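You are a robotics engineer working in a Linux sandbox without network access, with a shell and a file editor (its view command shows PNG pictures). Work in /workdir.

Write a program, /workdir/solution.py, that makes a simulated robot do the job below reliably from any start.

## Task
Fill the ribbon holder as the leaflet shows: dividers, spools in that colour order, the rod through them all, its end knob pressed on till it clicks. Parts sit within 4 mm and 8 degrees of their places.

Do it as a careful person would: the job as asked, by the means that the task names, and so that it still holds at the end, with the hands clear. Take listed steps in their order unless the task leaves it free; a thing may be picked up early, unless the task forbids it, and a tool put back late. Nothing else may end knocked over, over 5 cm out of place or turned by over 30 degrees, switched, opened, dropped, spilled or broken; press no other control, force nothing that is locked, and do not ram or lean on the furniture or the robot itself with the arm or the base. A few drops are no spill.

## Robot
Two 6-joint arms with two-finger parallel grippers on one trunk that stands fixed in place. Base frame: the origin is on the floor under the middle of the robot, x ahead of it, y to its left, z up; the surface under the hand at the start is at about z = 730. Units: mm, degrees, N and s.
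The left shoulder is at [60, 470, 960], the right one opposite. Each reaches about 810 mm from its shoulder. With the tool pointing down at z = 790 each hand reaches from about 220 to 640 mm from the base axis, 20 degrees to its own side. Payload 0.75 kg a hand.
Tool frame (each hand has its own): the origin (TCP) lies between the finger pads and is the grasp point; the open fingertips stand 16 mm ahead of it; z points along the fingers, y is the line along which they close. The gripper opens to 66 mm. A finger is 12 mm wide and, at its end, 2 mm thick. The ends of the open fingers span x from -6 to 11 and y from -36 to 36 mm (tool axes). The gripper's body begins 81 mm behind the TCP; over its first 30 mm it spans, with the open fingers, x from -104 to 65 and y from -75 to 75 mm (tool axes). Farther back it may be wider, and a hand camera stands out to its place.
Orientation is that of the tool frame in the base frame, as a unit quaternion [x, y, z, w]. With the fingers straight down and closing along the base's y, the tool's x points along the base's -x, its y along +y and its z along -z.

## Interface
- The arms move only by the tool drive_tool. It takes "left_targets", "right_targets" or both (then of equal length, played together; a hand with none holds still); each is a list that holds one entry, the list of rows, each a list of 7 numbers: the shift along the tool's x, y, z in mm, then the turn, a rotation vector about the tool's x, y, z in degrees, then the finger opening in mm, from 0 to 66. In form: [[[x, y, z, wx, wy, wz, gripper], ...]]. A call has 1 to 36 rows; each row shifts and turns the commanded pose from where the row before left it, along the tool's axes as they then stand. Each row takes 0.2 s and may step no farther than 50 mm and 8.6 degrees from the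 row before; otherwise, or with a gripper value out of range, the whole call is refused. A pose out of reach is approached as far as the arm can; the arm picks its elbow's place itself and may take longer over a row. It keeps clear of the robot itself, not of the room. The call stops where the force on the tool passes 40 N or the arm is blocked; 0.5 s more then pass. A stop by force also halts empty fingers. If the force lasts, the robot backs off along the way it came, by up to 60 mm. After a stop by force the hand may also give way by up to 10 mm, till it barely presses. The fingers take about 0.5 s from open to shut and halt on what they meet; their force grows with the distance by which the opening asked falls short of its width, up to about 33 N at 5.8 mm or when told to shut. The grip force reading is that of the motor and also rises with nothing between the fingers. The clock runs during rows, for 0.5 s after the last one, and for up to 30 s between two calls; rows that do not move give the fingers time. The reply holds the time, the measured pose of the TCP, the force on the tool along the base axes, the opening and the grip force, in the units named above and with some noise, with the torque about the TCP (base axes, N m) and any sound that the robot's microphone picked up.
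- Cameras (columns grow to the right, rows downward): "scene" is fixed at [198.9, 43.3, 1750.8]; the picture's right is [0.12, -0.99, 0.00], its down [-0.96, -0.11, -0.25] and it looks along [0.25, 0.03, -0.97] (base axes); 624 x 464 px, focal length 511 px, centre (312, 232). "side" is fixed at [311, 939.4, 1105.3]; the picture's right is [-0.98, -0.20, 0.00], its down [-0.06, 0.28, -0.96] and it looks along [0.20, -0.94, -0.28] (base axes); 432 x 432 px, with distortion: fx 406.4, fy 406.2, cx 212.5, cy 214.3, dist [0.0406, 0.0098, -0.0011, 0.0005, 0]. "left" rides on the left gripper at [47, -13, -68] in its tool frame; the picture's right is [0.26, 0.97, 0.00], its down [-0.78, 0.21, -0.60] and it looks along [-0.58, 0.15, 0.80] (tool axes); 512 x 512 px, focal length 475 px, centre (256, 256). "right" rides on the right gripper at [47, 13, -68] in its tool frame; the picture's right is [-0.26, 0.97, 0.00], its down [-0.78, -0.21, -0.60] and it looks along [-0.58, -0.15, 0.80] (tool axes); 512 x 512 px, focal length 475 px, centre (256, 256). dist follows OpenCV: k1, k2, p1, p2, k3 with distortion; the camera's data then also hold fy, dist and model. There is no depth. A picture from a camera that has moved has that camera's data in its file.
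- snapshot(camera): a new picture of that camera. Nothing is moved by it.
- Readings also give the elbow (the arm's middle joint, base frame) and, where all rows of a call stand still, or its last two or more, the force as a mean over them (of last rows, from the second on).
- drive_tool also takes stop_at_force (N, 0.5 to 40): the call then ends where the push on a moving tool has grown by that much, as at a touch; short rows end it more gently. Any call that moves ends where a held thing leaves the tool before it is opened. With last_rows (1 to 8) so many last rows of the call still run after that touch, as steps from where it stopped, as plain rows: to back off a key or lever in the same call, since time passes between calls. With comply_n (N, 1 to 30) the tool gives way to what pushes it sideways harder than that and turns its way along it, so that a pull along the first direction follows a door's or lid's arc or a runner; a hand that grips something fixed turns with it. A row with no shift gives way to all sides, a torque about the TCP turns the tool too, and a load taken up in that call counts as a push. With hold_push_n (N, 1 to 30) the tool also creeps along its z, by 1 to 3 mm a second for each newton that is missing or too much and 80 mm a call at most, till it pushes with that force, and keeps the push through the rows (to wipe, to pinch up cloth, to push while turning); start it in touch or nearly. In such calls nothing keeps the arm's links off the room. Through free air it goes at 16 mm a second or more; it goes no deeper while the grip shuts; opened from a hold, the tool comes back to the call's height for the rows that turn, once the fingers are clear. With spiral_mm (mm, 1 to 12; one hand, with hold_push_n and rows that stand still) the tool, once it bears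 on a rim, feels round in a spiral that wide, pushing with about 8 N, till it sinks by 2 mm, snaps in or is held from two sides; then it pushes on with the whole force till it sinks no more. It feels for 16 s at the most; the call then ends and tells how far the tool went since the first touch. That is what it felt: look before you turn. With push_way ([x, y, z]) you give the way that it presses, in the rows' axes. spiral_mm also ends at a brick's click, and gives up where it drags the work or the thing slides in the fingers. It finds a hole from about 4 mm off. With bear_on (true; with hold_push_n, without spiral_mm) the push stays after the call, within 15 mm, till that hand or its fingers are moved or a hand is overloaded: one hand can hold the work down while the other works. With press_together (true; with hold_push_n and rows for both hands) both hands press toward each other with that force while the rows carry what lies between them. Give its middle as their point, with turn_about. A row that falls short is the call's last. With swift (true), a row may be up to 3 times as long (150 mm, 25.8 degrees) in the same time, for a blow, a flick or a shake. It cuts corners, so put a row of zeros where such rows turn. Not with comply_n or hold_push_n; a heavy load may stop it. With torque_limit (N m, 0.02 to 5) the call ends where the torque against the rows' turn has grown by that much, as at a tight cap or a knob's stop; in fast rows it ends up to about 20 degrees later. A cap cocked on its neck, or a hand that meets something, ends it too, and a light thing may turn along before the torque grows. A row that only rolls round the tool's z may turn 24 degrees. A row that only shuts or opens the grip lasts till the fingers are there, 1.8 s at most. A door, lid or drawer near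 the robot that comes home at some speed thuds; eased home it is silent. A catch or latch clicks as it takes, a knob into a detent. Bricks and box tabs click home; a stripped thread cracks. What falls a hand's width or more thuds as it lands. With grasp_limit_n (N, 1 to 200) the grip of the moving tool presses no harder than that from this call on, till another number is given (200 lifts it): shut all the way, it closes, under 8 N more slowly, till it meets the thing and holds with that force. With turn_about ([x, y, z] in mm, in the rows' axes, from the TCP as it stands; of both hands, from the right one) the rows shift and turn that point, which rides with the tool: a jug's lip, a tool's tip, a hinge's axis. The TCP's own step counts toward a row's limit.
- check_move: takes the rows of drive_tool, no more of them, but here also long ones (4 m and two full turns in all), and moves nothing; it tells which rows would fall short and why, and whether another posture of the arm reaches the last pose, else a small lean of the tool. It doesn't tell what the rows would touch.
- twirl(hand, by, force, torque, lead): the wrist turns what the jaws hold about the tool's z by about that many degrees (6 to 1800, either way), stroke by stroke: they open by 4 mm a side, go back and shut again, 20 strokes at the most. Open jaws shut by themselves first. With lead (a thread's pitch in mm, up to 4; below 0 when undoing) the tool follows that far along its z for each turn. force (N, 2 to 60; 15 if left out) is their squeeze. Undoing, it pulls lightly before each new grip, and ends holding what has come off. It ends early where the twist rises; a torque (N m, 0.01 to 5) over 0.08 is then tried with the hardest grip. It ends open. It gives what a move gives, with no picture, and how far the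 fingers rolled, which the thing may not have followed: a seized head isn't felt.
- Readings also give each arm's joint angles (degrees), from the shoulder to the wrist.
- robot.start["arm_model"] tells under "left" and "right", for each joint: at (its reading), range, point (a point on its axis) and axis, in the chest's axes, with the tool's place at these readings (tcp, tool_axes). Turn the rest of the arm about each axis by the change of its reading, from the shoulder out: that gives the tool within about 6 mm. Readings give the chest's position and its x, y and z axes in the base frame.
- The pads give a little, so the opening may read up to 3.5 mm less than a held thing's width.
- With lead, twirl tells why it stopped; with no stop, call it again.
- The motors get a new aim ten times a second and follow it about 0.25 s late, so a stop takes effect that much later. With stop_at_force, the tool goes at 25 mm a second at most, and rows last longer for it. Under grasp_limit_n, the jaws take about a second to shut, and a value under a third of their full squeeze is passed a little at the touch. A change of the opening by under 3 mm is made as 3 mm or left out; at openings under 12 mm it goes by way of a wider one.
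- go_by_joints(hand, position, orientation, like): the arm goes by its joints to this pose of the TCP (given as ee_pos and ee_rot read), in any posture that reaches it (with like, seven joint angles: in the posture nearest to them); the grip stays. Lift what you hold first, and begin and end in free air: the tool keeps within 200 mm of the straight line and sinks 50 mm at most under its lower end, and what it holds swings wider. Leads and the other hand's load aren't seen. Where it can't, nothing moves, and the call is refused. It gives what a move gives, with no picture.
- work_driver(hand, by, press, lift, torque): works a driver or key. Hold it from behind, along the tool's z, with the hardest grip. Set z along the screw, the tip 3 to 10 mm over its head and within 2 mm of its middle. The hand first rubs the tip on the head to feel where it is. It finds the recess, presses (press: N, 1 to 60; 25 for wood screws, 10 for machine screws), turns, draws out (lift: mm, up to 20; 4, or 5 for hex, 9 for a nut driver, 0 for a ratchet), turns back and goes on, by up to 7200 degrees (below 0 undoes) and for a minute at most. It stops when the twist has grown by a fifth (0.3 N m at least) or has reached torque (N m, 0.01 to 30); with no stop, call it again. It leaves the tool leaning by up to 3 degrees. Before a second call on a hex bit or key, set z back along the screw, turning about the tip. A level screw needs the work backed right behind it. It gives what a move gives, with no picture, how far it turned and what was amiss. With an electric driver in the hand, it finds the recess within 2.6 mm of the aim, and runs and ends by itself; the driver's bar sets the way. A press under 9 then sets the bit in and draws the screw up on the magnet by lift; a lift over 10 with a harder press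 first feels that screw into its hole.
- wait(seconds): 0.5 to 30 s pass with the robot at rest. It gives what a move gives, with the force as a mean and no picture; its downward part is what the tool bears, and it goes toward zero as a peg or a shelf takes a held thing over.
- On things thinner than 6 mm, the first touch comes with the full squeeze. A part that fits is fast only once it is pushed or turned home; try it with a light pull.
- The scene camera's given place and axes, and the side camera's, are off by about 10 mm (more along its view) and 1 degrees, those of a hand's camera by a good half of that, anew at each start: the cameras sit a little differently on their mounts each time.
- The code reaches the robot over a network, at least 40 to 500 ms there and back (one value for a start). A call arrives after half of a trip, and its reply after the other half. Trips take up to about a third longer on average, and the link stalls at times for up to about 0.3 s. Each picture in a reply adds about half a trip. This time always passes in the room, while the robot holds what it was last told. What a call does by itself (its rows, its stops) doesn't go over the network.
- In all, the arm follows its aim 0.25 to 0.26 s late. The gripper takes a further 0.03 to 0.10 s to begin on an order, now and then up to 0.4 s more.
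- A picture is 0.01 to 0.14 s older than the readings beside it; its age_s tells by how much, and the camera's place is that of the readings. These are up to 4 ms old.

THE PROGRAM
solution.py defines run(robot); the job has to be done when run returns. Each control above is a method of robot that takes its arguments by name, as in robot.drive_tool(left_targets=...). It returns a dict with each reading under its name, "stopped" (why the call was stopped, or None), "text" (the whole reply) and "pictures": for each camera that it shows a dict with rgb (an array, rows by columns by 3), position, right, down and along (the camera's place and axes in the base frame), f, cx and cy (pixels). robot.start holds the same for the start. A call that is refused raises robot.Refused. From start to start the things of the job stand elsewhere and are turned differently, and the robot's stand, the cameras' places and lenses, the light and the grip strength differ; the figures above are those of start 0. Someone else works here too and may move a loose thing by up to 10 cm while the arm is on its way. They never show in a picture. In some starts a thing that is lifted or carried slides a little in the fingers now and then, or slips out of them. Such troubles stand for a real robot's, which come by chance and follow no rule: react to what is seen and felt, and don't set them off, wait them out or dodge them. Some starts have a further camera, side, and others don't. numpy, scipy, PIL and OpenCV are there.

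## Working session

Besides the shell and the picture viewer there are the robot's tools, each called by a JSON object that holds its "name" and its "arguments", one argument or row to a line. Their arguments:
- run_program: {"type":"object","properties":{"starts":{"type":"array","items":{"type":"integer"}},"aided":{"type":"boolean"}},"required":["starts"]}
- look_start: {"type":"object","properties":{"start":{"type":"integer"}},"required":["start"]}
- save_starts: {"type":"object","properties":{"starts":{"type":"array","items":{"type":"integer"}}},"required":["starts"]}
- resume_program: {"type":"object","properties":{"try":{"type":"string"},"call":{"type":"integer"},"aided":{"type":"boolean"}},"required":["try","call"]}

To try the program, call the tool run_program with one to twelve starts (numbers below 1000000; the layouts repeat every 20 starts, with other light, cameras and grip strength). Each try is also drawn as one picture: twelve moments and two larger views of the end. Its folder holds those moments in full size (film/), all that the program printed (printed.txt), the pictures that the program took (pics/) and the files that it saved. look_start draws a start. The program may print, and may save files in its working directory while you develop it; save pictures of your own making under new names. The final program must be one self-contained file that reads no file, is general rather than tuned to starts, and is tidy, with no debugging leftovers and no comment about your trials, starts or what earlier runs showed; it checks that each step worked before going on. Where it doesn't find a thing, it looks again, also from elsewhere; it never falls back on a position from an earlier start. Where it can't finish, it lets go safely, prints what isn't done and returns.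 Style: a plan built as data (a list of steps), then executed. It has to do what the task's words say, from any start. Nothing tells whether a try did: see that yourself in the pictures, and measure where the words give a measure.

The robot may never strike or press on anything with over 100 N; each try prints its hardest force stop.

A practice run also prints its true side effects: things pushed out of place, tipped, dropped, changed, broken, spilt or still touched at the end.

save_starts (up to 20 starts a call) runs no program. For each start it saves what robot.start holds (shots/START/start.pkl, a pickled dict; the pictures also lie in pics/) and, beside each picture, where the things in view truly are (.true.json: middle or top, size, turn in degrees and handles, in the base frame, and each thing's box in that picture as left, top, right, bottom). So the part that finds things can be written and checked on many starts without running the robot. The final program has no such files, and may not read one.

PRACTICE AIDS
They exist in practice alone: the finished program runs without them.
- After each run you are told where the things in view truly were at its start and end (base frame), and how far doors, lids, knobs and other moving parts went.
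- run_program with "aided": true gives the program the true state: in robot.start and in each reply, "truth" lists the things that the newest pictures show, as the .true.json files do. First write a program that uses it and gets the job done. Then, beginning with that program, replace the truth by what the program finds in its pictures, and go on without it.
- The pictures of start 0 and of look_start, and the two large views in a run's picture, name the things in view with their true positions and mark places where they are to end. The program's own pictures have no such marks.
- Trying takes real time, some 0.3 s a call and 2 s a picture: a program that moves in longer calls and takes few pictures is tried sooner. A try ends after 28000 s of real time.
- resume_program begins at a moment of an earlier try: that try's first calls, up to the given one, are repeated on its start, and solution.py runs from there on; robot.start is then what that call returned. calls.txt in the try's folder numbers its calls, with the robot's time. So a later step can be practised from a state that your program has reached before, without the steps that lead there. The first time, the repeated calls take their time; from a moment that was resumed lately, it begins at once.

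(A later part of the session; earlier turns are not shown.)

View /workdir/tmp/a.png

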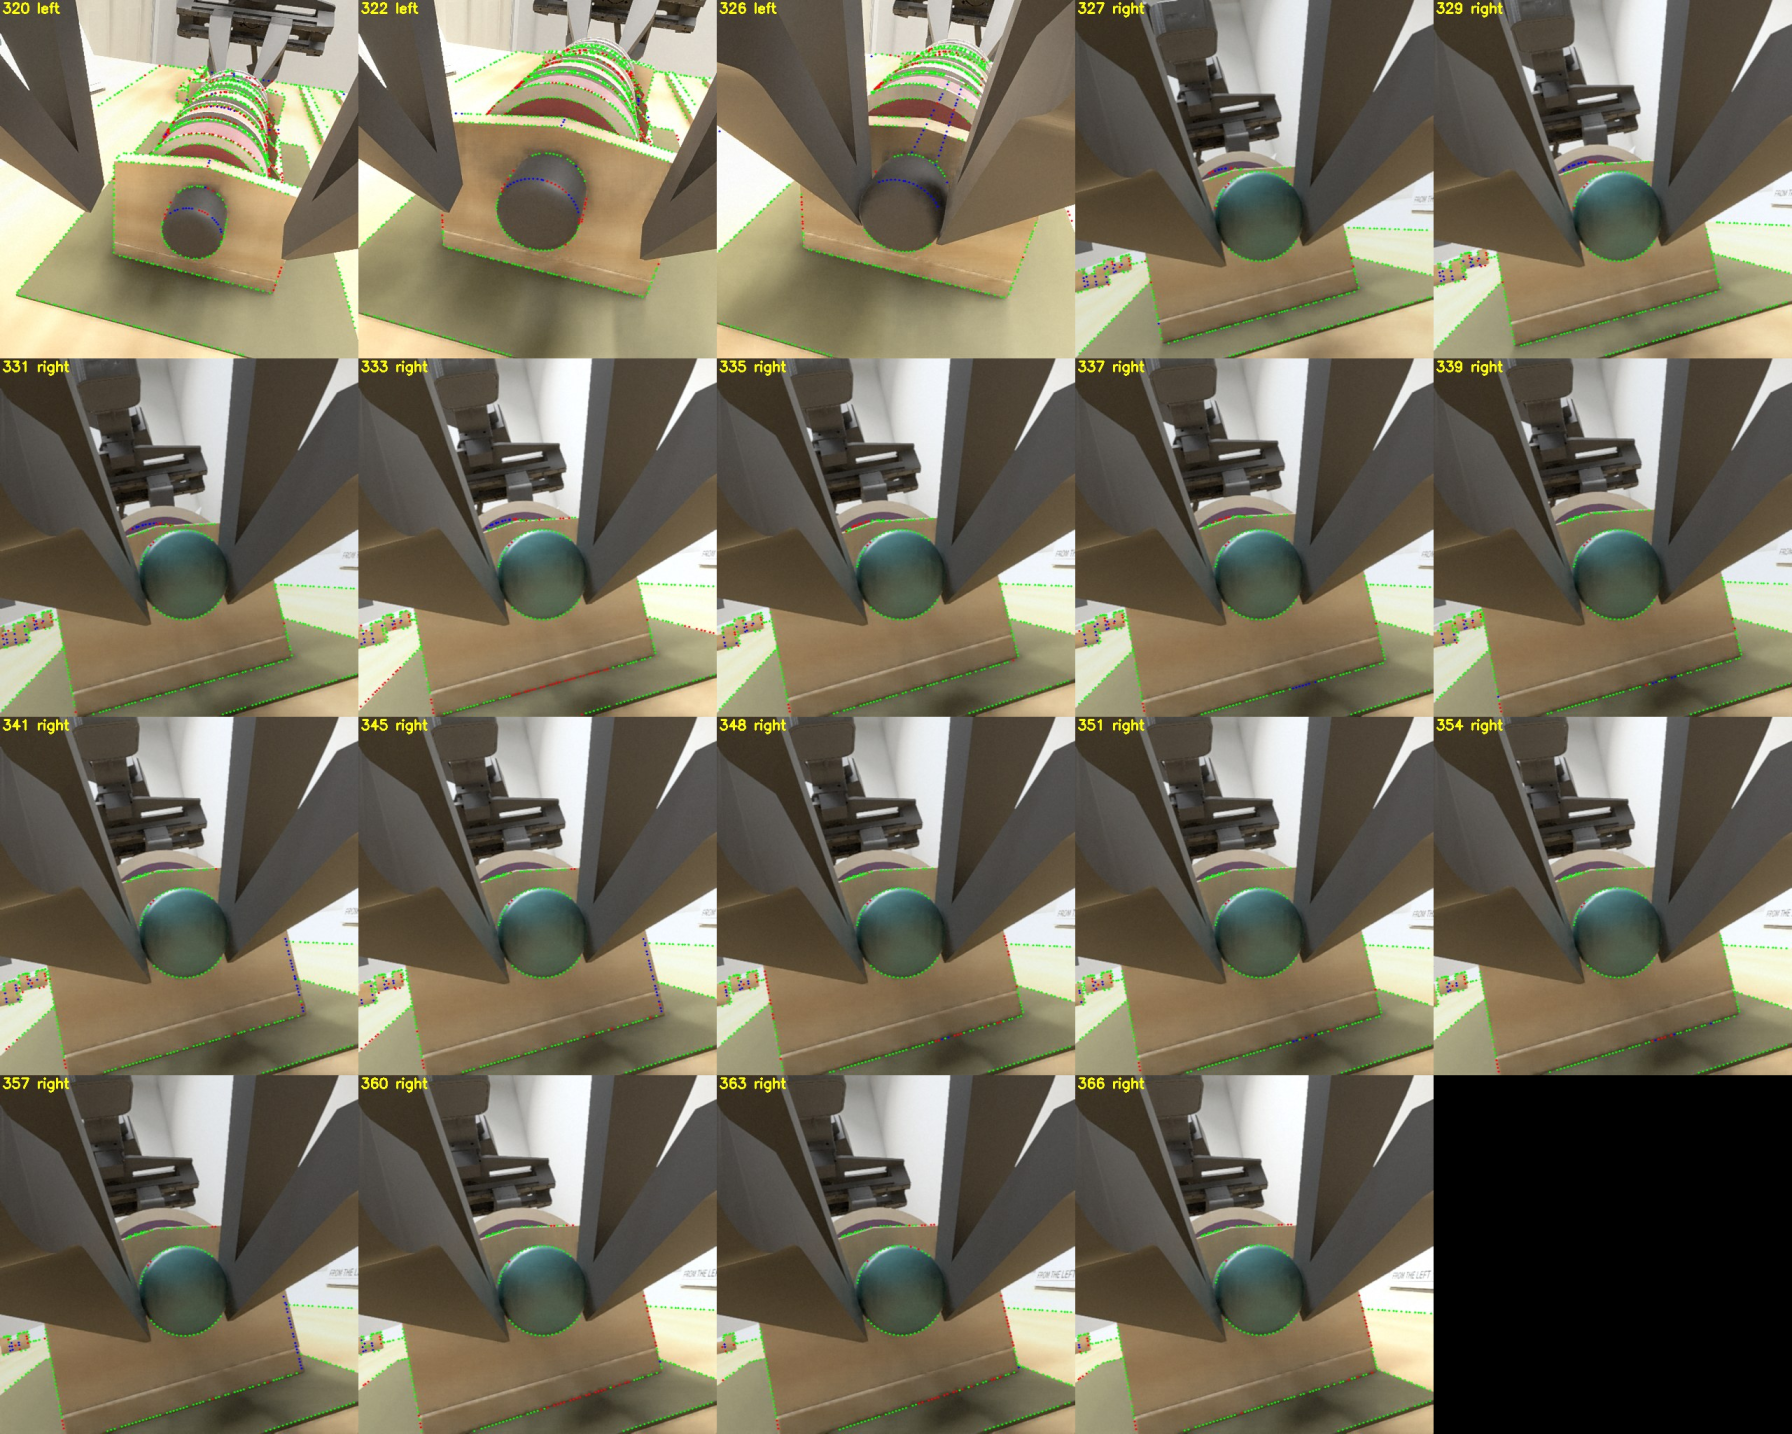

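```bash
cd /workdir; ls; ls src dev runs; wc -l src/* dev/*.py; cat src/1_shapes.py
```

```text
__pycache__
dev
pics
runs
shots
solution.py
src
start0
tmp
dev:
b.sh
base0.py
base1.py
bundle.py
bundle2.py
common.py
dbg.py
e1.py
e10.py
e11.py
e12.py
e2.py
e3.py
e4.py
e5.py
e6.py
e7.py
e8.py
e9.py
fing.py
geo.py
hooks.py
j1.py
j2.py
j3.py
mont.py
par.json
par2.json
plan.py
plan2.py
reach.py
v.py
v0.py
zoom.py

runs:
002_start4
003_start0
004_start7
005_start0
005_start7
006_start0
006_start1
006_start10
006_start11
006_start12
006_start13
006_start17
006_start3
006_start4
006_start5
006_start6
006_start8
007_start0
007_start12
008_start0
008_start2
008_start7
009_start0
009_start12
010_start0
011_start0
012_start0
012_start12
013_start0
013_start12
013_start23
013_start30
014_start0
014_start12
014_start24
014_start26
015_start0
015_start10
015_start3
015_start4
016_start3
017_start3
018_start3

src:
1_shapes.py
2_vision.py
3_arm.py
4_bench.py
5_job.py
   275 src/1_shapes.py
   261 src/2_vision.py
   242 src/3_arm.py
   177 src/4_bench.py
   260 src/5_job.py
    26 dev/base0.py
    53 dev/base1.py
    64 dev/bundle.py
    64 dev/bundle2.py
    61 dev/common.py
    39 dev/dbg.py
    14 dev/e1.py
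    48 dev/e10.py
    34 dev/e11.py
    30 dev/e12.py
    20 dev/e2.py
    35 dev/e3.py
    30 dev/e4.py
    73 dev/e5.py
    18 dev/e6.py
    26 dev/e7.py
    23 dev/e8.py
    31 dev/e9.py
    50 dev/fing.py
    74 dev/geo.py
    85 dev/hooks.py
    10 dev/j1.py
     8 dev/j2.py
    34 dev/j3.py
    12 dev/mont.py
    18 dev/plan.py
    21 dev/plan2.py
    17 dev/reach.py
     8 dev/v.py
   138 dev/v0.py
    16 dev/zoom.py
  2395 total
"""Fill the ribbon holder: dividers, spools, rod and end knob.

Everything is placed in the bench frame, whose origin is the middle of the mat on
the work board (x away from the robot, y to the left, z up). Units: mm, degrees, N.
Poses are 4x4 matrices. Parts are found by fitting their edges to pictures.
"""
import itertools

import cv2
import numpy as np
from numpy.linalg import inv, norm
from scipy.spatial.transform import Rotation


class Trouble(Exception):
    """A step did not work out."""


# ------------------------------------------------------------------ poses

def frame(rotation, position):
    pose = np.eye(4)
    pose[:3, :3] = Rotation.from_matrix(rotation).as_matrix()
    pose[:3, 3] = position
    return pose


def shift(x=0.0, y=0.0, z=0.0):
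    pose = np.eye(4)
    pose[:3, 3] = x, y, z
    return pose


def turn(x=0.0, y=0.0, z=0.0):
    pose = np.eye(4)
    pose[:3, :3] = cv2.Rodrigues(np.radians([x, y, z], dtype=float))[0]
    return pose


def carry(pose, points):
    return np.asarray(points, float) @ pose[:3, :3].T + pose[:3, 3]


def twist(to, start):
    """Shift and rotation vector, in outer axes, that lead from one pose to another."""
    spin = Rotation.from_matrix(to[:3, :3] @ start[:3, :3].T).as_rotvec(degrees=True)
    return np.r_[to[:3, 3] - start[:3, 3], spin]


def nudge(pose, step, pivot=None):
    """The pose after a twist about a pivot (by default its own origin)."""
    pivot = pose[:3, 3] if pivot is None else pivot
    return shift(*(pivot + step[:3])) @ turn(*step[3:]) @ shift(*-pivot) @ pose


def heading(pose):
    """Turn about the vertical, taken from the pose's y axis."""
    return np.degrees(np.arctan2(-pose[0, 1], pose[1, 1]))


def unit(vectors):
    return vectors / (norm(vectors, axis=-1, keepdims=True) + 1e-12)


# ------------------------------------------------------------------ shapes

class Shape:
    """Edges to look for in pictures, and convex solids that hide them."""

    SPACING = 1.0

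    def __init__(self):
        self.strokes, self.solids, self.drums, self.corners = [], [], [], []

    def line(self, a, b, drawn=True):
        a, b = np.array(a, float), np.array(b, float)
        count = max(1, round(norm(b - a) / self.SPACING) - 1)
        share = (np.arange(count)[:, None] + 1) / (count + 1)
        self.strokes.append((a + share * (b - a), np.tile(unit(b - a), (count, 1)), drawn))

    def loop(self, corners):
        for a, b in zip(corners, np.roll(corners, 1, axis=0)):
            self.line(a, b)

    def ring(self, centre, radius, axis=1):
        angle = np.arange(0, 2 * np.pi, self.SPACING / radius)[:, None]
        u, v = np.eye(3)[(axis + 1) % 3], np.eye(3)[(axis + 2) % 3]
        self.strokes.append((centre + radius * (np.cos(angle) * u + np.sin(angle) * v),
                             np.cos(angle) * v - np.sin(angle) * u, True))

    def prism(self, outline, axis, low, high, edged=True):
        near, far = (np.insert(np.array(outline, float), axis, end, 1) for end in (low, high))
        way = np.eye(3)[axis]
        normals = np.vstack([unit(np.cross(np.roll(near, -1, 0) - near, way)), way, way])
        anchors = np.vstack([near, near[:1], far[:1]])
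        normals *= np.sign(((anchors - (near + far).mean(0) / 2) * normals).sum(1))[:, None]
        self.solids.append((normals, (normals * anchors).sum(1)))
        self.corners += [near, far]
        for i in range(len(near) if edged else 0):
            for a, b in ((near[i], near[i - 1]), (far[i], far[i - 1]), (near[i], far[i])):
                self.line(a, b, drawn=False)

    def box(self, x, y, z):
        self.prism([(x[0], y[0]), (x[1], y[0]), (x[1], y[1]), (x[0], y[1])], 2, *z)

    def drum(self, radius, low, high, axis=1, rims=()):
        angle = np.arange(20) * np.pi / 10
        self.prism(radius * np.c_[np.cos(angle), np.sin(angle)], axis, low, high, edged=False)
        way = np.eye(3)[axis]
        self.drums.append((way, radius, np.arange(low + 1, high - 0.5, self.SPACING)))
        for place, rim in rims:
            self.ring(way * place, rim, axis)

    def finish(self):
        """Drop the edges that lie inside the shape or between flush faces."""
        points, ways = (np.vstack([stroke[k] for stroke in self.strokes]) for k in (0, 1))
        drawn = np.concatenate([np.full(len(stroke[0]), stroke[2]) for stroke in self.strokes])
        u = unit(np.cross(ways, [0.31, 0.57, 0.76]))[:, None]
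        angle = np.arange(36)[:, None] * np.pi / 18
        probes = points[:, None] + 0.1 * (np.cos(angle) * u + np.sin(angle) * np.cross(ways[:, None], u))
        inside = np.zeros(probes.shape[:2], bool)
        for normals, offsets in self.solids:
            inside |= (probes @ normals.T <= offsets + 1e-6).all(-1)
        filled = inside.sum(1)
        keep = drawn | ((abs(filled - 18) > 1) & (filled < 35))
        self.points, self.ways = points[keep], ways[keep]
        self.corners = np.vstack(self.corners or [self.points])
        self.middle = (self.corners.min(0) + self.corners.max(0)) / 2
        self.radius = norm(self.corners - self.middle, axis=1).max()
        return self

    def edges(self, eye):
        """Points on the edges and their directions, with the outlines of round faces."""
        points, ways = [self.points], [self.ways]
        for way, radius, places in self.drums:
            out = eye - way * (eye @ way)
            ratio = min(radius / norm(out), 0.99)
            for side in (-1, 1):
                offset = ratio * unit(out) + side * np.sqrt(1 - ratio ** 2) * np.cross(way, unit(out))
                points.append(places[:, None] * way + radius * offset)
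                ways.append(np.tile(way, (len(places), 1)))
        return np.vstack(points), np.vstack(ways)

    def meets(self, points, margins):
        """Whether any of these points comes within its margin of the shape."""
        near = norm(points - self.middle, axis=1) < self.radius + margins
        return near.any() and any(((points[near] @ normals.T - offsets).max(1) < margins[near]).any()
                                  for normals, offsets in self.solids)

    def hides(self, eye, points):
        rays = points - eye
        hidden = np.zeros(len(points), bool)
        near = np.flatnonzero(norm(np.cross(unit(rays), self.middle - eye), axis=1) < self.radius)
        for normals, offsets in self.solids if len(near) else ():
            slope = rays[near] @ normals.T + 1e-12
            reach = (offsets - 0.08 - normals @ eye) / slope
            hidden[near] |= np.where(slope < 0, reach, 0).max(1) < np.where(slope > 0, reach, 1).min(1)
        return hidden


BOARD_X, BOARD_Y = (-215.2, 133.5), (-360, 360)
MAT_X, MAT_Y, MAT_TOP = 65.4, 105, 0.8
HOLDER_END, HOLDER_WALL, HOLDER_FLOOR, HOLDER_SIDE, HOLDER_TOP = 76, 7.9, 8, 25.8, 53
HOLE_HEIGHT = 35.1
GROOVES = (42, 14, -14, -42)
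BAYS = (56, 28, 0, -28, -56)
RACK_X, RACK_SLOTS = 40, (-190, -230, -270, -310)
RAILS_X, RAILS_Y = -110, (-330, -70)
STAND_X, STAND_Y, STAND_HEIGHT = -130, 200, 18.5
DIVIDER_HEIGHT = 41
SPOOL_RADIUS, SPOOL_HALF = 26.8, 9
ROD_HEAD, ROD_SHAFT, ROD_TIP = 16, 144, 166
KNOB_RADIUS, KNOB_HEIGHT = 10.8, 18
FINGER_END = 16


def board_shape():
    """The work board with its mat, divider rack, spool rails and rod stand."""
    shape = Shape()
    (x0, x1), (y0, y1) = BOARD_X, BOARD_Y
    shape.loop([(x0, y0, 0), (x1, y0, 0), (x1, y1, 0), (x0, y1, 0)])
    shape.loop([(x * MAT_X, y * MAT_Y, MAT_TOP) for x, y in ((-1, -1), (1, -1), (1, 1), (-1, 1))])
    ends = [RACK_SLOTS[0] + 15] + [y + gap for y in RACK_SLOTS for gap in (2.8, -2.8)] + [RACK_SLOTS[-1] - 15]
    for side in (-1, 1):
        for high, low in zip(ends[::2], ends[1::2]):
            shape.box((RACK_X + side * 14, RACK_X + side * 26), (low, high), (0, 13.8))
        shape.box((RAILS_X + side * 19.2, RAILS_X + side * 28.8), RAILS_Y, (0, 6.3))
        for y in (STAND_Y - 50, STAND_Y + 50):
            shape.box((STAND_X + side * 5.2, STAND_X + side * 15), (y - 4, y + 4), (0, 20))
    return shape.finish()


def holder_shape():
    """Origin under its middle; the rod runs along y and enters at the +y end."""
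    shape = Shape()
    inner = HOLDER_END - HOLDER_WALL
    ends = [inner] + [y + gap for y in GROOVES for gap in (2.6, -2.6)] + [-inner]
    for side, hole in ((1, 5.4), (-1, 3.6)):
        faces = sorted([side * inner, side * HOLDER_END])
        shape.prism([(-36, 0), (36, 0), (36, 47.9), (0, HOLDER_TOP), (-36, 47.9)], 1, *faces)
        for y in faces:
            shape.ring((0, y, HOLE_HEIGHT), hole)
        shape.box((side * 31.9, side * 36), (-inner, inner), (0, HOLDER_SIDE))
        for high, low in zip(ends[::2], ends[1::2]):
            shape.box((side * 28, side * 31.9), (low, high), (HOLDER_FLOOR, HOLDER_SIDE))
    shape.box((-31.9, 31.9), (-inner, inner), (0, HOLDER_FLOOR))
    return shape.finish()


def divider_shape():
    """Origin in the middle of its lower edge; its faces look along y."""
    shape = Shape()
    top = DIVIDER_HEIGHT - 0.3
    shape.prism([(-30.9, 0), (30.9, 0), (30.9, 29.7), (20, top), (-20, top), (-30.9, 29.7)], 1, -1.95, 1.95)
    for y in (-1.95, 1.95):
        shape.ring((0, y, 26.8), 6.2)
    return shape.finish()


def spool_shape():
    """Origin in its middle; its axis is y."""
    shape = Shape()
    shape.drum(25.8, -7.9, 7.9)
    for side in (-1, 1):
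        face = side * SPOOL_HALF
        rims = [(face, rim) for rim in (SPOOL_RADIUS, 22.9, 15, 7.9)] + [(side * 7.9, SPOOL_RADIUS)]
        shape.drum(SPOOL_RADIUS, *sorted([side * 7.9, face]), rims=rims)
    return shape.finish()


def rod_shape():
    """Origin under its head; the tip points along -y."""
    shape = Shape()
    shape.drum(10.9, 1.5, ROD_HEAD - 1.5, rims=[(0.5, 10.5), (ROD_HEAD - 0.6, 10.4)])
    shape.drum(4.5, -ROD_SHAFT + 1, 1.5)
    shape.drum(2.9, -ROD_TIP + 2, -ROD_SHAFT - 1, rims=[(-ROD_TIP + 1, 2.2)])
    return shape.finish()


def knob_shape():
    """Origin at the mouth of its hole; the dome looks along z."""
    shape = Shape()
    shape.drum(KNOB_RADIUS, 0, 16.7, axis=2, rims=[(0.2, 10.6), (16.7, 10.6)])
    return shape.finish()


def finger_corner(opening, side, back, near, outer):
    """A corner of a finger's cross-section, so far back from its end (tool frame)."""
    x = 5.05 + 0.19 * back if near else -5.05 - 0.358 * back
    y = opening / 2 + 0.1 * back + outer * (1.85 + 0.347 * back)
    return np.array([x, side * y, FINGER_END - back])


def fingers_shape(opening):
    """The edges of both fingers that stand out against the background."""
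    shape = Shape()
    for side in (-1, 1):
        shape.line(finger_corner(opening, side, 0, False, 0), finger_corner(opening, side, 0, True, 0))
        for near in (False, True):
            shape.line(*(finger_corner(opening, side, back, near, near) for back in (0, 50)))
    return shape.finish()


def hand_points(opening):
    """Points that outline the fingers, their slide and what stands out on both sides of it (tool frame)."""
    fingers = itertools.product((-1, 1), range(0, 67, 6), (0, 1), (0, 1))
    slide = itertools.product(range(-33, 34, 11), range(-75, 76, 15), (-78, -110))
    camera = itertools.product((40, 52, 65), range(-28, 29, 14), (-64, -84))
    housing = itertools.product(range(-104, -40, 12), range(-24, 25, 12), (-88, -125))
    return np.array([*(finger_corner(opening, *corner) for corner in fingers), *slide, *camera, *housing], float)


BOARD, HOLDER, DIVIDER = board_shape(), holder_shape(), divider_shape()
SPOOL, ROD, KNOB = spool_shape(), rod_shape(), knob_shape()
```

```bash
cd /workdir; cat src/2_vision.py
```

```text
# ------------------------------------------------------------------ pictures

class Picture:
    """A camera's picture, ready for edge searches."""

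    BINS = 8

    def __init__(self, shot):
        self.rgb = np.ascontiguousarray(shot["rgb"])
        self.given = frame(np.array([shot["right"], shot["down"], shot["along"]], float).T, shot["position"])
        self.focal = np.array([shot["f"], shot.get("fy", shot["f"])], float)
        self.centre = np.array([shot["cx"], shot["cy"]], float) - 0.5
        if shot.get("dist") is not None:
            lens = np.array([[self.focal[0], 0, self.centre[0]], [0, self.focal[1], self.centre[1]], [0, 0, 1]])
            self.rgb = cv2.undistort(self.rgb, lens, np.array(shot["dist"], float))
        self.size = np.array(self.rgb.shape[1::-1])
        gain = 185 / max(np.percentile(self.rgb.max(2), 85), 60)
        self.light = cv2.GaussianBlur((self.rgb * np.float32(gain)) ** 2, (0, 0), 0.8)
        self.covered = np.zeros(self.rgb.shape[:2], np.uint8)
        self.camera = self.given
        self.distances = None

    def project(self, points):
        local = carry(inv(self.camera), points)
        return local[..., :2] / np.maximum(local[..., 2:], 4) * self.focal + self.centre

    def on_level(self, pixels, height):
        """Where the rays through these pixels meet a level plane."""
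        flat = (np.asarray(pixels, float) - self.centre) / self.focal
        rays = np.concatenate([flat, np.ones_like(flat[..., :1])], -1) @ self.camera[:3, :3].T
        return self.camera[:3, 3] + rays * (height - self.camera[2, 3]) / np.minimum(rays[..., 2:], -1e-6)

    def cover(self, points):
        """Keep the outline of these points out of later searches."""
        hull = cv2.convexHull(self.project(points).round().astype(np.int32))
        cv2.polylines(cv2.fillConvexPoly(self.covered, hull, 1), [hull], True, 1, 9)

    def cover_fingers(self, mount, opening):
        self.camera = mount
        for side in (-1, 1):
            self.cover([finger_corner(opening, side, *k) for k in itertools.product((0, 62), (0, 1), (0, 1))])

    def shows(self, pixels):
        spot = np.clip(pixels, 0, self.size - 1).round().astype(int)
        inside = ((pixels > 3) & (pixels < self.size - 4)).all(-1)
        return inside & (self.covered[spot[..., 1], spot[..., 0]] == 0)

    def edge_distances(self):
        """For each direction, every pixel's distance from the nearest edge that runs that way."""
        if self.distances is None:
            smooth = cv2.GaussianBlur(np.sqrt(self.light), (0, 0), 0.8)
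            dx, dy = cv2.Sobel(smooth, -1, 1, 0), cv2.Sobel(smooth, -1, 0, 1)
            best = (dx ** 2 + dy ** 2).argmax(2)[..., None]
            dx, dy = (np.take_along_axis(d, best, 2)[..., 0] for d in (dx, dy))
            edge = cv2.Canny(dx.astype(np.int16), dy.astype(np.int16), 20, 36, L2gradient=True) > 0
            edge &= self.covered == 0
            way = np.arctan2(dy, dx) / np.pi * self.BINS
            self.distances = np.array([
                cv2.distanceTransform(
                    np.uint8(~(edge & (abs((way - k + self.BINS / 2) % self.BINS - self.BINS / 2) < 0.95))),
                    cv2.DIST_L2, 3)
                for k in range(self.BINS)])
        return self.distances

    def find_edges(self, pixels, normals, reach):
        """Offsets along the normals to the likeliest edges, and how clear these are."""
        steps = np.arange(-reach - 1.5, reach + 1.6, 0.5)
        profile = 0
        for along in (-2, -1, 0, 1, 2):
            spots = pixels[:, None] + steps[:, None] * normals[:, None] + along * normals[:, None, ::-1] * [1, -1]
            profile = profile + cv2.remap(self.light, np.float32(spots), None, cv2.INTER_LINEAR,
                                          borderMode=cv2.BORDER_REPLICATE) / 5
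        slope = norm(profile[:, 4:] - profile[:, :-4], axis=2)
        contrast = norm(np.sqrt(profile[:, 5:-1]) - np.sqrt(profile[:, 1:-5]), axis=2)
        before, peak, after, steps = slope[:, :-2], slope[:, 1:-1], slope[:, 2:], steps[3:-3]
        merit = ((peak >= before) & (peak > after)) * np.minimum(contrast, 35) * np.exp(-(steps / reach) ** 2)
        pick = np.arange(len(pixels)), merit.argmax(1)
        bend = np.minimum(before[pick] - 2 * peak[pick] + after[pick], -1e-6)
        offsets = steps[pick[1]] + 0.25 * np.clip((before[pick] - after[pick]) / bend, -1, 1)
        return offsets, np.clip((contrast[pick] - 5) / 14, 0, 1) * (merit[pick] > 0)


class Thing:
    """A shape at a pose, with the doubt about that pose.

    The doubt is given along and about the axes of the hinge, by default the thing's own.
    A thing that rides on another moves with it.
    """

    def __init__(self, name, shape, pose, doubt=(0, 0, 0, 0, 0, 0), hinge=None, rides_on=None):
        self.name, self.shape, self.pose = name, shape, pose
        self.doubt, self.hinge, self.rides_on = np.array(doubt, float), hinge, rides_on
        self.seen = 0
        self.support = 0.0

    def copy(self, pose=None, doubt=None):
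        return Thing(self.name, self.shape, self.pose if pose is None else pose,
                     self.doubt if doubt is None else doubt, self.hinge, self.rides_on)

    def spread(self):
        """The twists that unit errors give, and the point that they turn about."""
        hinge = self.pose if self.hinge is None else self.hinge
        return (np.kron(np.eye(2), hinge[:3, :3]) * self.doubt)[:, self.doubt > 0], hinge[:3, 3]


class Fit:
    """Moves the camera and the things, each within its doubt, till their edges match a picture.

    The camera's doubt is a matrix that takes independent unit errors to a twist about the pivot.
    The things passed in are not changed: the fitted copies are in `things`.
    """

    NOISE = 0.8
    STRIDE = 6

    def __init__(self, picture, camera, things, spread=None, pivot=None):
        self.picture = picture
        self.things = [thing.copy() for thing in things]
        self.starts = [camera] + [thing.pose for thing in things]
        own = np.zeros((6, 0)) if spread is None else spread, camera[:3, 3] if pivot is None else pivot
        self.spreads, self.pivots = zip(own, *(thing.spread() for thing in things))
        self.moves = np.array([[False] + [mover is None or mover.name in (thing.name, thing.rides_on) for thing in things]
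                               for mover in [None, *things]])
        ends = np.cumsum([0] + [spread.shape[1] for spread in self.spreads])
        self.blocks = [slice(a, b) for a, b in zip(ends, ends[1:])]
        self.errors = np.zeros(ends[-1])
        self.covariance = np.eye(ends[-1])
        self.random = np.random.default_rng(0)
        self.place()
        self.sample()
        if len(self.points) >= 8:
            self.solve()

    def solve(self):
        loose = [k for k in range(1, len(self.blocks)) if self.sway(k, self.moves[k, self.owners]) > 4]
        firm = ~self.moves[loose].any(0)[self.owners]
        self.search(0, firm if firm.sum() > 120 else np.ones_like(firm))
        for k in loose:
            self.search(k, self.moves[k, self.owners])
        for reach in (6, 4, 3, 2):
            self.refine(reach)

    def place(self):
        steps = [nudge(np.eye(4), spread @ self.errors[block], pivot)
                 for spread, block, pivot in zip(self.spreads, self.blocks, self.pivots)]
        self.camera = self.picture.camera = steps[0] @ self.starts[0]
        for k, thing in enumerate(self.things, 1):
            thing.pose = self.starts[k]
            for mover in np.flatnonzero(self.moves[:, k])[:0:-1]:
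                thing.pose = steps[mover] @ thing.pose

    def sample(self):
        """Choose evenly spaced edge points that the camera can see."""
        picture, eye = self.picture, self.camera[:3, 3]
        found = []
        for k, thing in enumerate(self.things, 1):
            points, ways = thing.shape.edges(carry(inv(thing.pose), eye))
            points = carry(thing.pose, points)
            pixels = picture.project(points)
            along = picture.project(points + Shape.SPACING * ways @ thing.pose[:3, :3].T) - pixels
            keep = np.arange(len(points)) * 0.618034 % 1 < norm(along, axis=1) / self.STRIDE
            keep &= picture.shows(pixels) & ((points - eye) @ self.camera[:3, 2] > 15)
            found.append((points[keep], unit(along[keep])[:, ::-1] * [-1, 1], np.full(keep.sum(), k)))
        points, normals, owners = (np.concatenate(column) for column in zip(*found))
        clear = np.ones(len(points), bool)
        for thing in self.things:
            back = inv(thing.pose)
            clear[clear] = ~thing.shape.hides(carry(back, eye), carry(back, points[clear]))
        self.points, self.normals, self.owners = points[clear], normals[clear], owners[clear]

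    def slopes(self, k, chosen):
        """How far the chosen edges move across themselves for each unit error of block k."""
        points = self.points[chosen]
        local = carry(inv(self.camera), points)
        across = self.normals[chosen] * self.picture.focal / local[:, 2:]
        pull = np.c_[across, -(across * local[:, :2]).sum(1) / local[:, 2]] @ self.camera[:3, :3].T
        rows = np.c_[pull, np.radians(np.cross(points - self.pivots[k], pull))] @ self.spreads[k]
        return rows if k else -rows

    def sway(self, k, chosen):
        return np.sqrt((self.slopes(k, chosen) ** 2).sum(1).mean()) if chosen.sum() >= 8 else 0.0

    def search(self, k, chosen):
        """Coarse-to-fine random search over block k, scored by nearness to the picture's edges."""
        sway = self.sway(k, chosen)
        if sway < 2:
            return
        chosen = self.random.permutation(np.flatnonzero(chosen))[:220]
        _, gains, modes = np.linalg.svd(self.slopes(k, chosen) / np.sqrt(len(chosen)), full_matrices=False)
        modes, gains = modes[gains > 0.3], gains[gains > 0.3]
        distances = self.picture.edge_distances()
        normals = self.normals[chosen]
        bins = np.round(np.arctan2(normals[:, 1], normals[:, 0]) / np.pi * Picture.BINS).astype(int) % Picture.BINS
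        arms = self.points[chosen] - self.pivots[k]
        now = self.errors[self.blocks[k]]

        def score(trials, blur):
            steps = trials @ modes @ self.spreads[k].T * (1 if k else -1)
            spins = Rotation.from_rotvec(steps[:, 3:], degrees=True).as_matrix()
            pixels = self.picture.project(arms @ spins.transpose(0, 2, 1) + (steps[:, :3] + self.pivots[k])[:, None])
            spot = np.clip(pixels, 0, self.picture.size - 1).round().astype(int)
            match = 1 / (1 + (distances[bins, spot[..., 1], spot[..., 0]] / blur) ** 2)
            match = np.where(self.picture.shows(pixels), match, 0.3).mean(1)
            return match - 0.003 * ((now + trials @ modes) ** 2).sum(1)

        blur = max(2.0, sway / 4)
        trials = 1.3 * self.random.standard_normal((int(min(120 * sway, 3000)), len(gains)))
        trials[0] = 0
        while True:
            trials = trials[np.argsort(-score(trials, blur))]
            if blur < 1.6:
                break
            seeds = []
            while len(trials) and len(seeds) < (16 if blur > 3 else 6):
                seeds.append(trials[0])
                trials = trials[norm((trials - trials[0]) * gains, axis=1) > blur]
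            scatter = self.random.standard_normal((60, len(seeds), len(gains))) * np.minimum(0.6 * blur / gains, 0.7)
            scatter[0] = 0
            trials = (np.array(seeds) + scatter).reshape(-1, len(gains))
            blur *= 0.65
        self.errors[self.blocks[k]] = now + trials[0] @ modes
        self.place()
        self.sample()

    def refine(self, reach):
        """One round of robust least squares on the edges found within reach."""
        if len(self.points) < 8:
            return
        offsets, clarity = self.picture.find_edges(self.picture.project(self.points), self.normals, reach)
        rows = np.zeros((len(offsets), len(self.errors)))
        for k, block in enumerate(self.blocks):
            chosen = self.moves[k, self.owners]
            rows[chosen, block] = self.slopes(k, chosen)
        step = np.zeros(len(self.errors))
        for width in (0.6, 0.4, 0.25):
            weights = clarity / (1 + ((offsets - rows @ step) / (width * reach)) ** 2) / (self.NOISE * reach / 2) ** 2
            self.covariance = inv(rows.T @ (rows * weights[:, None]) + np.eye(len(step)))
            step = self.covariance @ (rows.T @ (weights * offsets) - self.errors)
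        matched = np.minimum(2 * clarity, 1) * (abs(offsets - rows @ step) < 1)
        for k, thing in enumerate(self.things, 1):
            thing.seen = int((self.owners == k).sum())
            thing.support = matched[self.owners == k].sum() / max(thing.seen, 1)
        self.errors += step
        self.place()
        if reach > 2:
            self.sample()

    @property
    def matches(self):
        return sum(thing.seen * thing.support for thing in self.things)

    @property
    def support(self):
        return self.matches / max(sum(thing.seen for thing in self.things), 1)

    def camera_error(self):
        """The camera's unit errors as fitted, and a square root of what doubt about them is left."""
        block = self.blocks[0]
        return self.errors[block], np.linalg.cholesky(self.covariance[block, block])
```

```bash
cd /workdir; cat src/3_arm.py
```

```text
# ------------------------------------------------------------------ arms

DOWN = turn(y=180)
TRAVEL_HEIGHT = 140
FAST, SLOW = 36, 3


def solve(forward, pose, joints):
    """Joint angles near the given ones at which forward() gives the pose, and the miss that is left."""
    for _ in range(40):
        reached, slopes = forward(joints)[:2]
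        miss = twist(pose, reached)
        if abs(miss).max() < 0.002:
            break
        step = np.linalg.solve(slopes.T @ slopes + 1e-4 * np.eye(6), slopes.T @ miss)
        joints = joints + step * min(1, 20 / abs(step).max())
    return joints, abs(miss).max()


def lever(offset):
    """Takes a twist about a point to the same twist about a point at this offset from it."""
    matrix = np.eye(6)
    matrix[:3, 3:] = np.radians(np.cross(np.eye(3), offset)).T
    return matrix


class Chain:
    """An arm's kinematics as the robot reads them, in the base frame."""

    REAL = [0, 1, 3, 4, 5, 6]

    def __init__(self, start, side):
        model = start["arm_model"][side]
        chest = frame(np.array(start["chest axes"]).T, start["chest position"])
        self.home, self.limits, points, axes = (np.array(model[key])[self.REAL]
                                                for key in ("at", "range", "point", "axis"))
        self.points, self.axes = carry(chest, points), unit(axes @ chest[:3, :3].T)
        self.tool = chest @ frame(np.array(model["tool_axes"]).T, model["tcp"])

    def forward(self, joints):
        """The tool's pose, and its twist for a degree of each joint."""
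        pose, axes, points = np.eye(4), [], []
        for axis, point, angle in zip(self.axes, self.points, joints - self.home):
            axes.append(pose[:3, :3] @ axis)
            points.append(carry(pose, point))
            pose = pose @ shift(*point) @ turn(*axis * angle) @ shift(*-point)
        pose = pose @ self.tool
        return pose, np.c_[np.radians(np.cross(axes, pose[:3, 3] - points)), axes].T


class Arm:
    """Moves one hand in the bench frame.

    How far the tool truly lies from its readings is learnt on the way, by a Kalman filter
    that the hand camera feeds.
    """

    # Errors of the readings: joint zeros, joint sag, the bench's place, and a rest that is local.
    DOUBT = np.r_[0.6, 0.6, 0.8, 2.2, 2.2, 3.2, 0.01, 0.06, 0.1, 0.3, 0.4, 0.01,
                  18, 18, 5, 0.3, 0.3, 1.1, 1.2, 1.2, 1.2, 0.4, 0.4, 0.4]
    LOCAL = slice(18, 24)
    JITTER = np.r_[0.3, 0.3, 0.3, 0.15, 0.15, 0.15]
    STRAIGHT_ELBOW = 30

    def __init__(self, robot, side):
        self.robot, self.side = robot, side
        self.chain = Chain(robot.start, side)
        self.joints = self.chain.home
        self.aim = self.take(robot.start)
        self.opening = 66.0
        self.command = self.joints
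        self.read_mount = self.mount = inv(self.aim) @ Picture(robot.start["pictures"][side]).given
        self.mount_spread = np.kron(np.eye(2), self.mount[:3, :3]) * [4, 4, 8, 0.55, 0.55, 0.55]
        self.base = np.eye(4)
        self.errors, self.covariance = np.zeros(len(self.DOUBT)), np.diag(self.DOUBT ** 2)
        self.looked_from = self.aim
        self.held, self.hold, self.grasped = None, np.eye(4), np.eye(4)

    # What the arm knows about itself.

    def take(self, reply):
        """Take in a reply's readings."""
        self.reply = reply
        self.gap = reply[self.side + "_opening"]
        self.force = np.array(reply[self.side + "_ft_force"])
        pose = frame(Rotation.from_quat(reply[self.side + "_ee_rot"]).as_matrix(), reply[self.side + "_ee_pos"])
        self.joints = solve(self.chain.forward, pose, np.array(reply[self.side + "_joint angles"])[Chain.REAL])[0]
        return pose

    def forward(self, joints):
        """The tool's true pose at these readings, and its twists for the joints and for the errors."""
        load = self.chain.forward(joints)[1][2]
        pose, slopes = self.chain.forward(joints + self.errors[:6] + self.errors[6:12] * load)
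        base = nudge(self.base, self.errors[12:18], np.zeros(3))
        pose, slopes = base @ pose, np.kron(np.eye(2), base[:3, :3]) @ slopes
        return (nudge(pose, self.errors[self.LOCAL]), slopes,
                np.c_[slopes, slopes * load, lever(pose[:3, 3]), np.eye(6)])

    @property
    def tool(self):
        return self.forward(self.joints)[0]

    def joints_for(self, pose, seed=None):
        """Joint angles that reach a pose, or None."""
        joints, miss = solve(self.forward, pose, self.chain.home if seed is None else seed)
        within = (joints > self.chain.limits[:, 0] + 3).all() and (joints < self.chain.limits[:, 1] - 3).all()
        return joints if miss < 0.01 and within and joints[2] > self.STRAIGHT_ELBOW else None

    def comfort(self, pose):
        """How far elbow and wrist are from straight, at a pose and on the way down to it."""
        low = self.joints_for(pose)
        high = None if low is None else self.joints_for(shift(z=max(TRAVEL_HEIGHT - pose[2, 3], 0)) @ pose, low)
        return 0 if high is None or abs(low[5]) > 160 else min(low[2], high[2], 2.5 * low[4], 2.5 * high[4])

    def picture(self):
        """A new picture from the hand camera; the doubt about the tool grows with the way since the last."""
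        picture = Picture(self.robot.snapshot(camera=self.side)["pictures"][self.side])
        read = picture.given @ inv(self.read_mount)
        self.joints = solve(self.chain.forward, read, self.joints)[0]
        keep = np.ones(len(self.errors))
        keep[self.LOCAL] = np.exp(-norm(twist(read, self.looked_from) * [1, 1, 1, 4, 4, 4]) / 200)
        self.errors = self.errors * keep
        self.covariance = self.covariance * np.outer(keep, keep) + np.diag((1 - keep ** 2) * self.DOUBT ** 2)
        self.covariance[self.LOCAL, self.LOCAL] += np.diag(self.JITTER ** 2)
        self.looked_from = read
        return picture

    def calibrate(self, picture):
        """Find how the camera sits on the hand, from the fingers in its picture."""
        fingers = Thing("fingers", fingers_shape(self.gap), np.eye(4), (0, 0.1, 0, 0, 0, 0))
        fit = Fit(picture, self.mount, [fingers], self.mount_spread)
        if fit.support > 0.6:
            self.mount, self.mount_spread = fit.camera, self.mount_spread @ fit.camera_error()[1]
        return fit.support > 0.6

    def fit(self, picture, things, widen=1.0):
        pose, _, slopes = self.forward(self.joints)
        spread = widen * np.linalg.cholesky(slopes @ self.covariance @ slopes.T)
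        return Fit(picture, pose @ self.mount, things, spread, pose[:3, 3])

    def learn(self, fit):
        """Correct the model of the readings by a fit of the hand camera's picture."""
        slopes = self.forward(self.joints)[2]
        before = slopes @ self.covariance @ slopes.T
        gain = self.covariance @ slopes.T @ inv(before)
        left = fit.spreads[0] @ fit.camera_error()[1]
        self.covariance = self.covariance - gain @ (before - left @ left.T) @ gain.T
        for _ in range(3):
            self.errors = self.errors + gain @ twist(fit.camera @ inv(self.mount), self.tool)

    # Moves.

    def drive(self, commands, **options):
        """Send joint commands as rows; returns why the robot stopped, if it did."""
        rows = []
        for joints in commands:
            start, way = self.aim, twist(self.chain.forward(joints)[0], self.aim)
            count = int(max(norm(way[:3]) / 49, norm(way[3:]) / 8.4)) + 1
            for k in range(1, count + 1):
                row = twist(inv(self.aim) @ nudge(start, way * k / count), np.eye(4)).round(2)
                rows.append([*row.tolist(), float(self.opening)])
                self.aim = self.aim @ nudge(np.eye(4), row)
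        self.command = commands[-1]
        for first in range(0, len(rows), 36):
            reply = self.robot.drive_tool(**{self.side + "_targets": [rows[first:first + 36]]}, **options)
            self.take(reply)
            if reply["stopped"]:
                self.settle()
                return reply["stopped"]
        return None

    def settle(self):
        """Command the arm to stay where it is. Rows are relative, so this also fixes where they start from."""
        self.command = self.joints + self.lead(self.joints, 0)
        self.aim = self.chain.forward(self.command)[0]
        try:
            self.take(self.robot.go_by_joints(
                hand=self.side, position=self.aim[:3, 3].tolist(), like=np.insert(self.command, 2, 0).tolist(),
                orientation=Rotation.from_matrix(self.aim[:3, :3]).as_quat().tolist()))
        except self.robot.Refused:
            pass

    def lead(self, joints, ways):
        """How far the command must lie beyond joints that sag and that slide these ways against friction."""
        load = -self.chain.forward(joints)[1][2]
        sag = np.r_[0, 0.194 * load[1] - 0.11 * load[2], 0.09 * load[2], 0.12 * load[3], 0, 0]
        return ways * np.r_[0.15, 0.07 + 0.085 * load[1], 0.34, 0.09, 0.12, 0.08] - sag

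    def path(self, legs, ease=True):
        """Joint angles, row by row, along straight legs given as (pose, mm a row), starting and ending gently."""
        poses = [self.tool] + [pose for pose, _ in legs]
        ways = [twist(end, start) for start, end in zip(poses, poses[1:])]
        lengths = [max(norm(way[:3]), 5 * norm(way[3:]), 0.01) for way in ways]
        path, done = [self.joints], 0
        for start, way, length, (_, pace) in zip(poses, ways, lengths, legs):
            share = 0
            while share < 1:
                step = min(pace, 3 + 1.5 * done, 0.5 + 0.45 * (sum(lengths) - done) if ease else pace)
                step = min(step, (1 - share) * length + 1e-6)
                share, done = share + step / length, done + step
                path.append(self.joints_for(nudge(start, way * share), path[-1]))
                if path[-1] is None:
                    raise Trouble(f"the {self.side} hand does not reach that far")

    def follow(self, path, free=True, **options):
        """Drive along a joint path, leading each joint by as much as it will trail."""
        ways, commands = np.zeros(6), []
        for before, joints in zip(path, path[1:]):
            ways = np.clip(ways + (joints - before) / 0.08, -1, 1)
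            commands.append(joints + self.lead(joints, ways))
        stopped = self.drive(commands, **options)
        if free and stopped:
            raise Trouble(f"the {self.side} arm was stopped: {stopped}")
        return stopped

    def move(self, *legs, ease=True, **options):
        return self.follow(self.path(legs, ease), **options)

    def travel(self, pose, ease=True):
        """Go to a pose over the top of everything on the bench; a big turn is made by the joints, higher up."""
        here = self.tool
        swing = norm(twist(pose, here)[3:]) > 50
        height = max(TRAVEL_HEIGHT + 30 * swing, min(here[2, 3], pose[2, 3]))
        stations = [shift(z=max(height - end[2, 3], 0)) @ end for end in (here, pose)]
        if swing:
            rise, joints = self.path([(stations[0], FAST)], False), self.joints_for(stations[1])
            if joints is None:
                raise Trouble(f"the {self.side} hand does not reach that far")
            shares = (1 - np.cos(np.linspace(0, np.pi, int(abs(joints - rise[-1]).max() / 4) + 3)[1:, None])) / 2
            self.follow(np.vstack([rise, rise[-1] + shares * (joints - rise[-1])]))
            stations = []
        stations = [station for station, end in zip(stations, (here, pose)) if end[2, 3] < height - 12]
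        self.move(*[(station, FAST) for station in stations], (pose, FAST), ease=ease)

    def grip(self, opening):
        """Stop pressing on anything, then move the fingers."""
        self.drive([self.joints + self.lead(self.joints, 0)])
        self.opening = opening
        self.drive([self.command])
```

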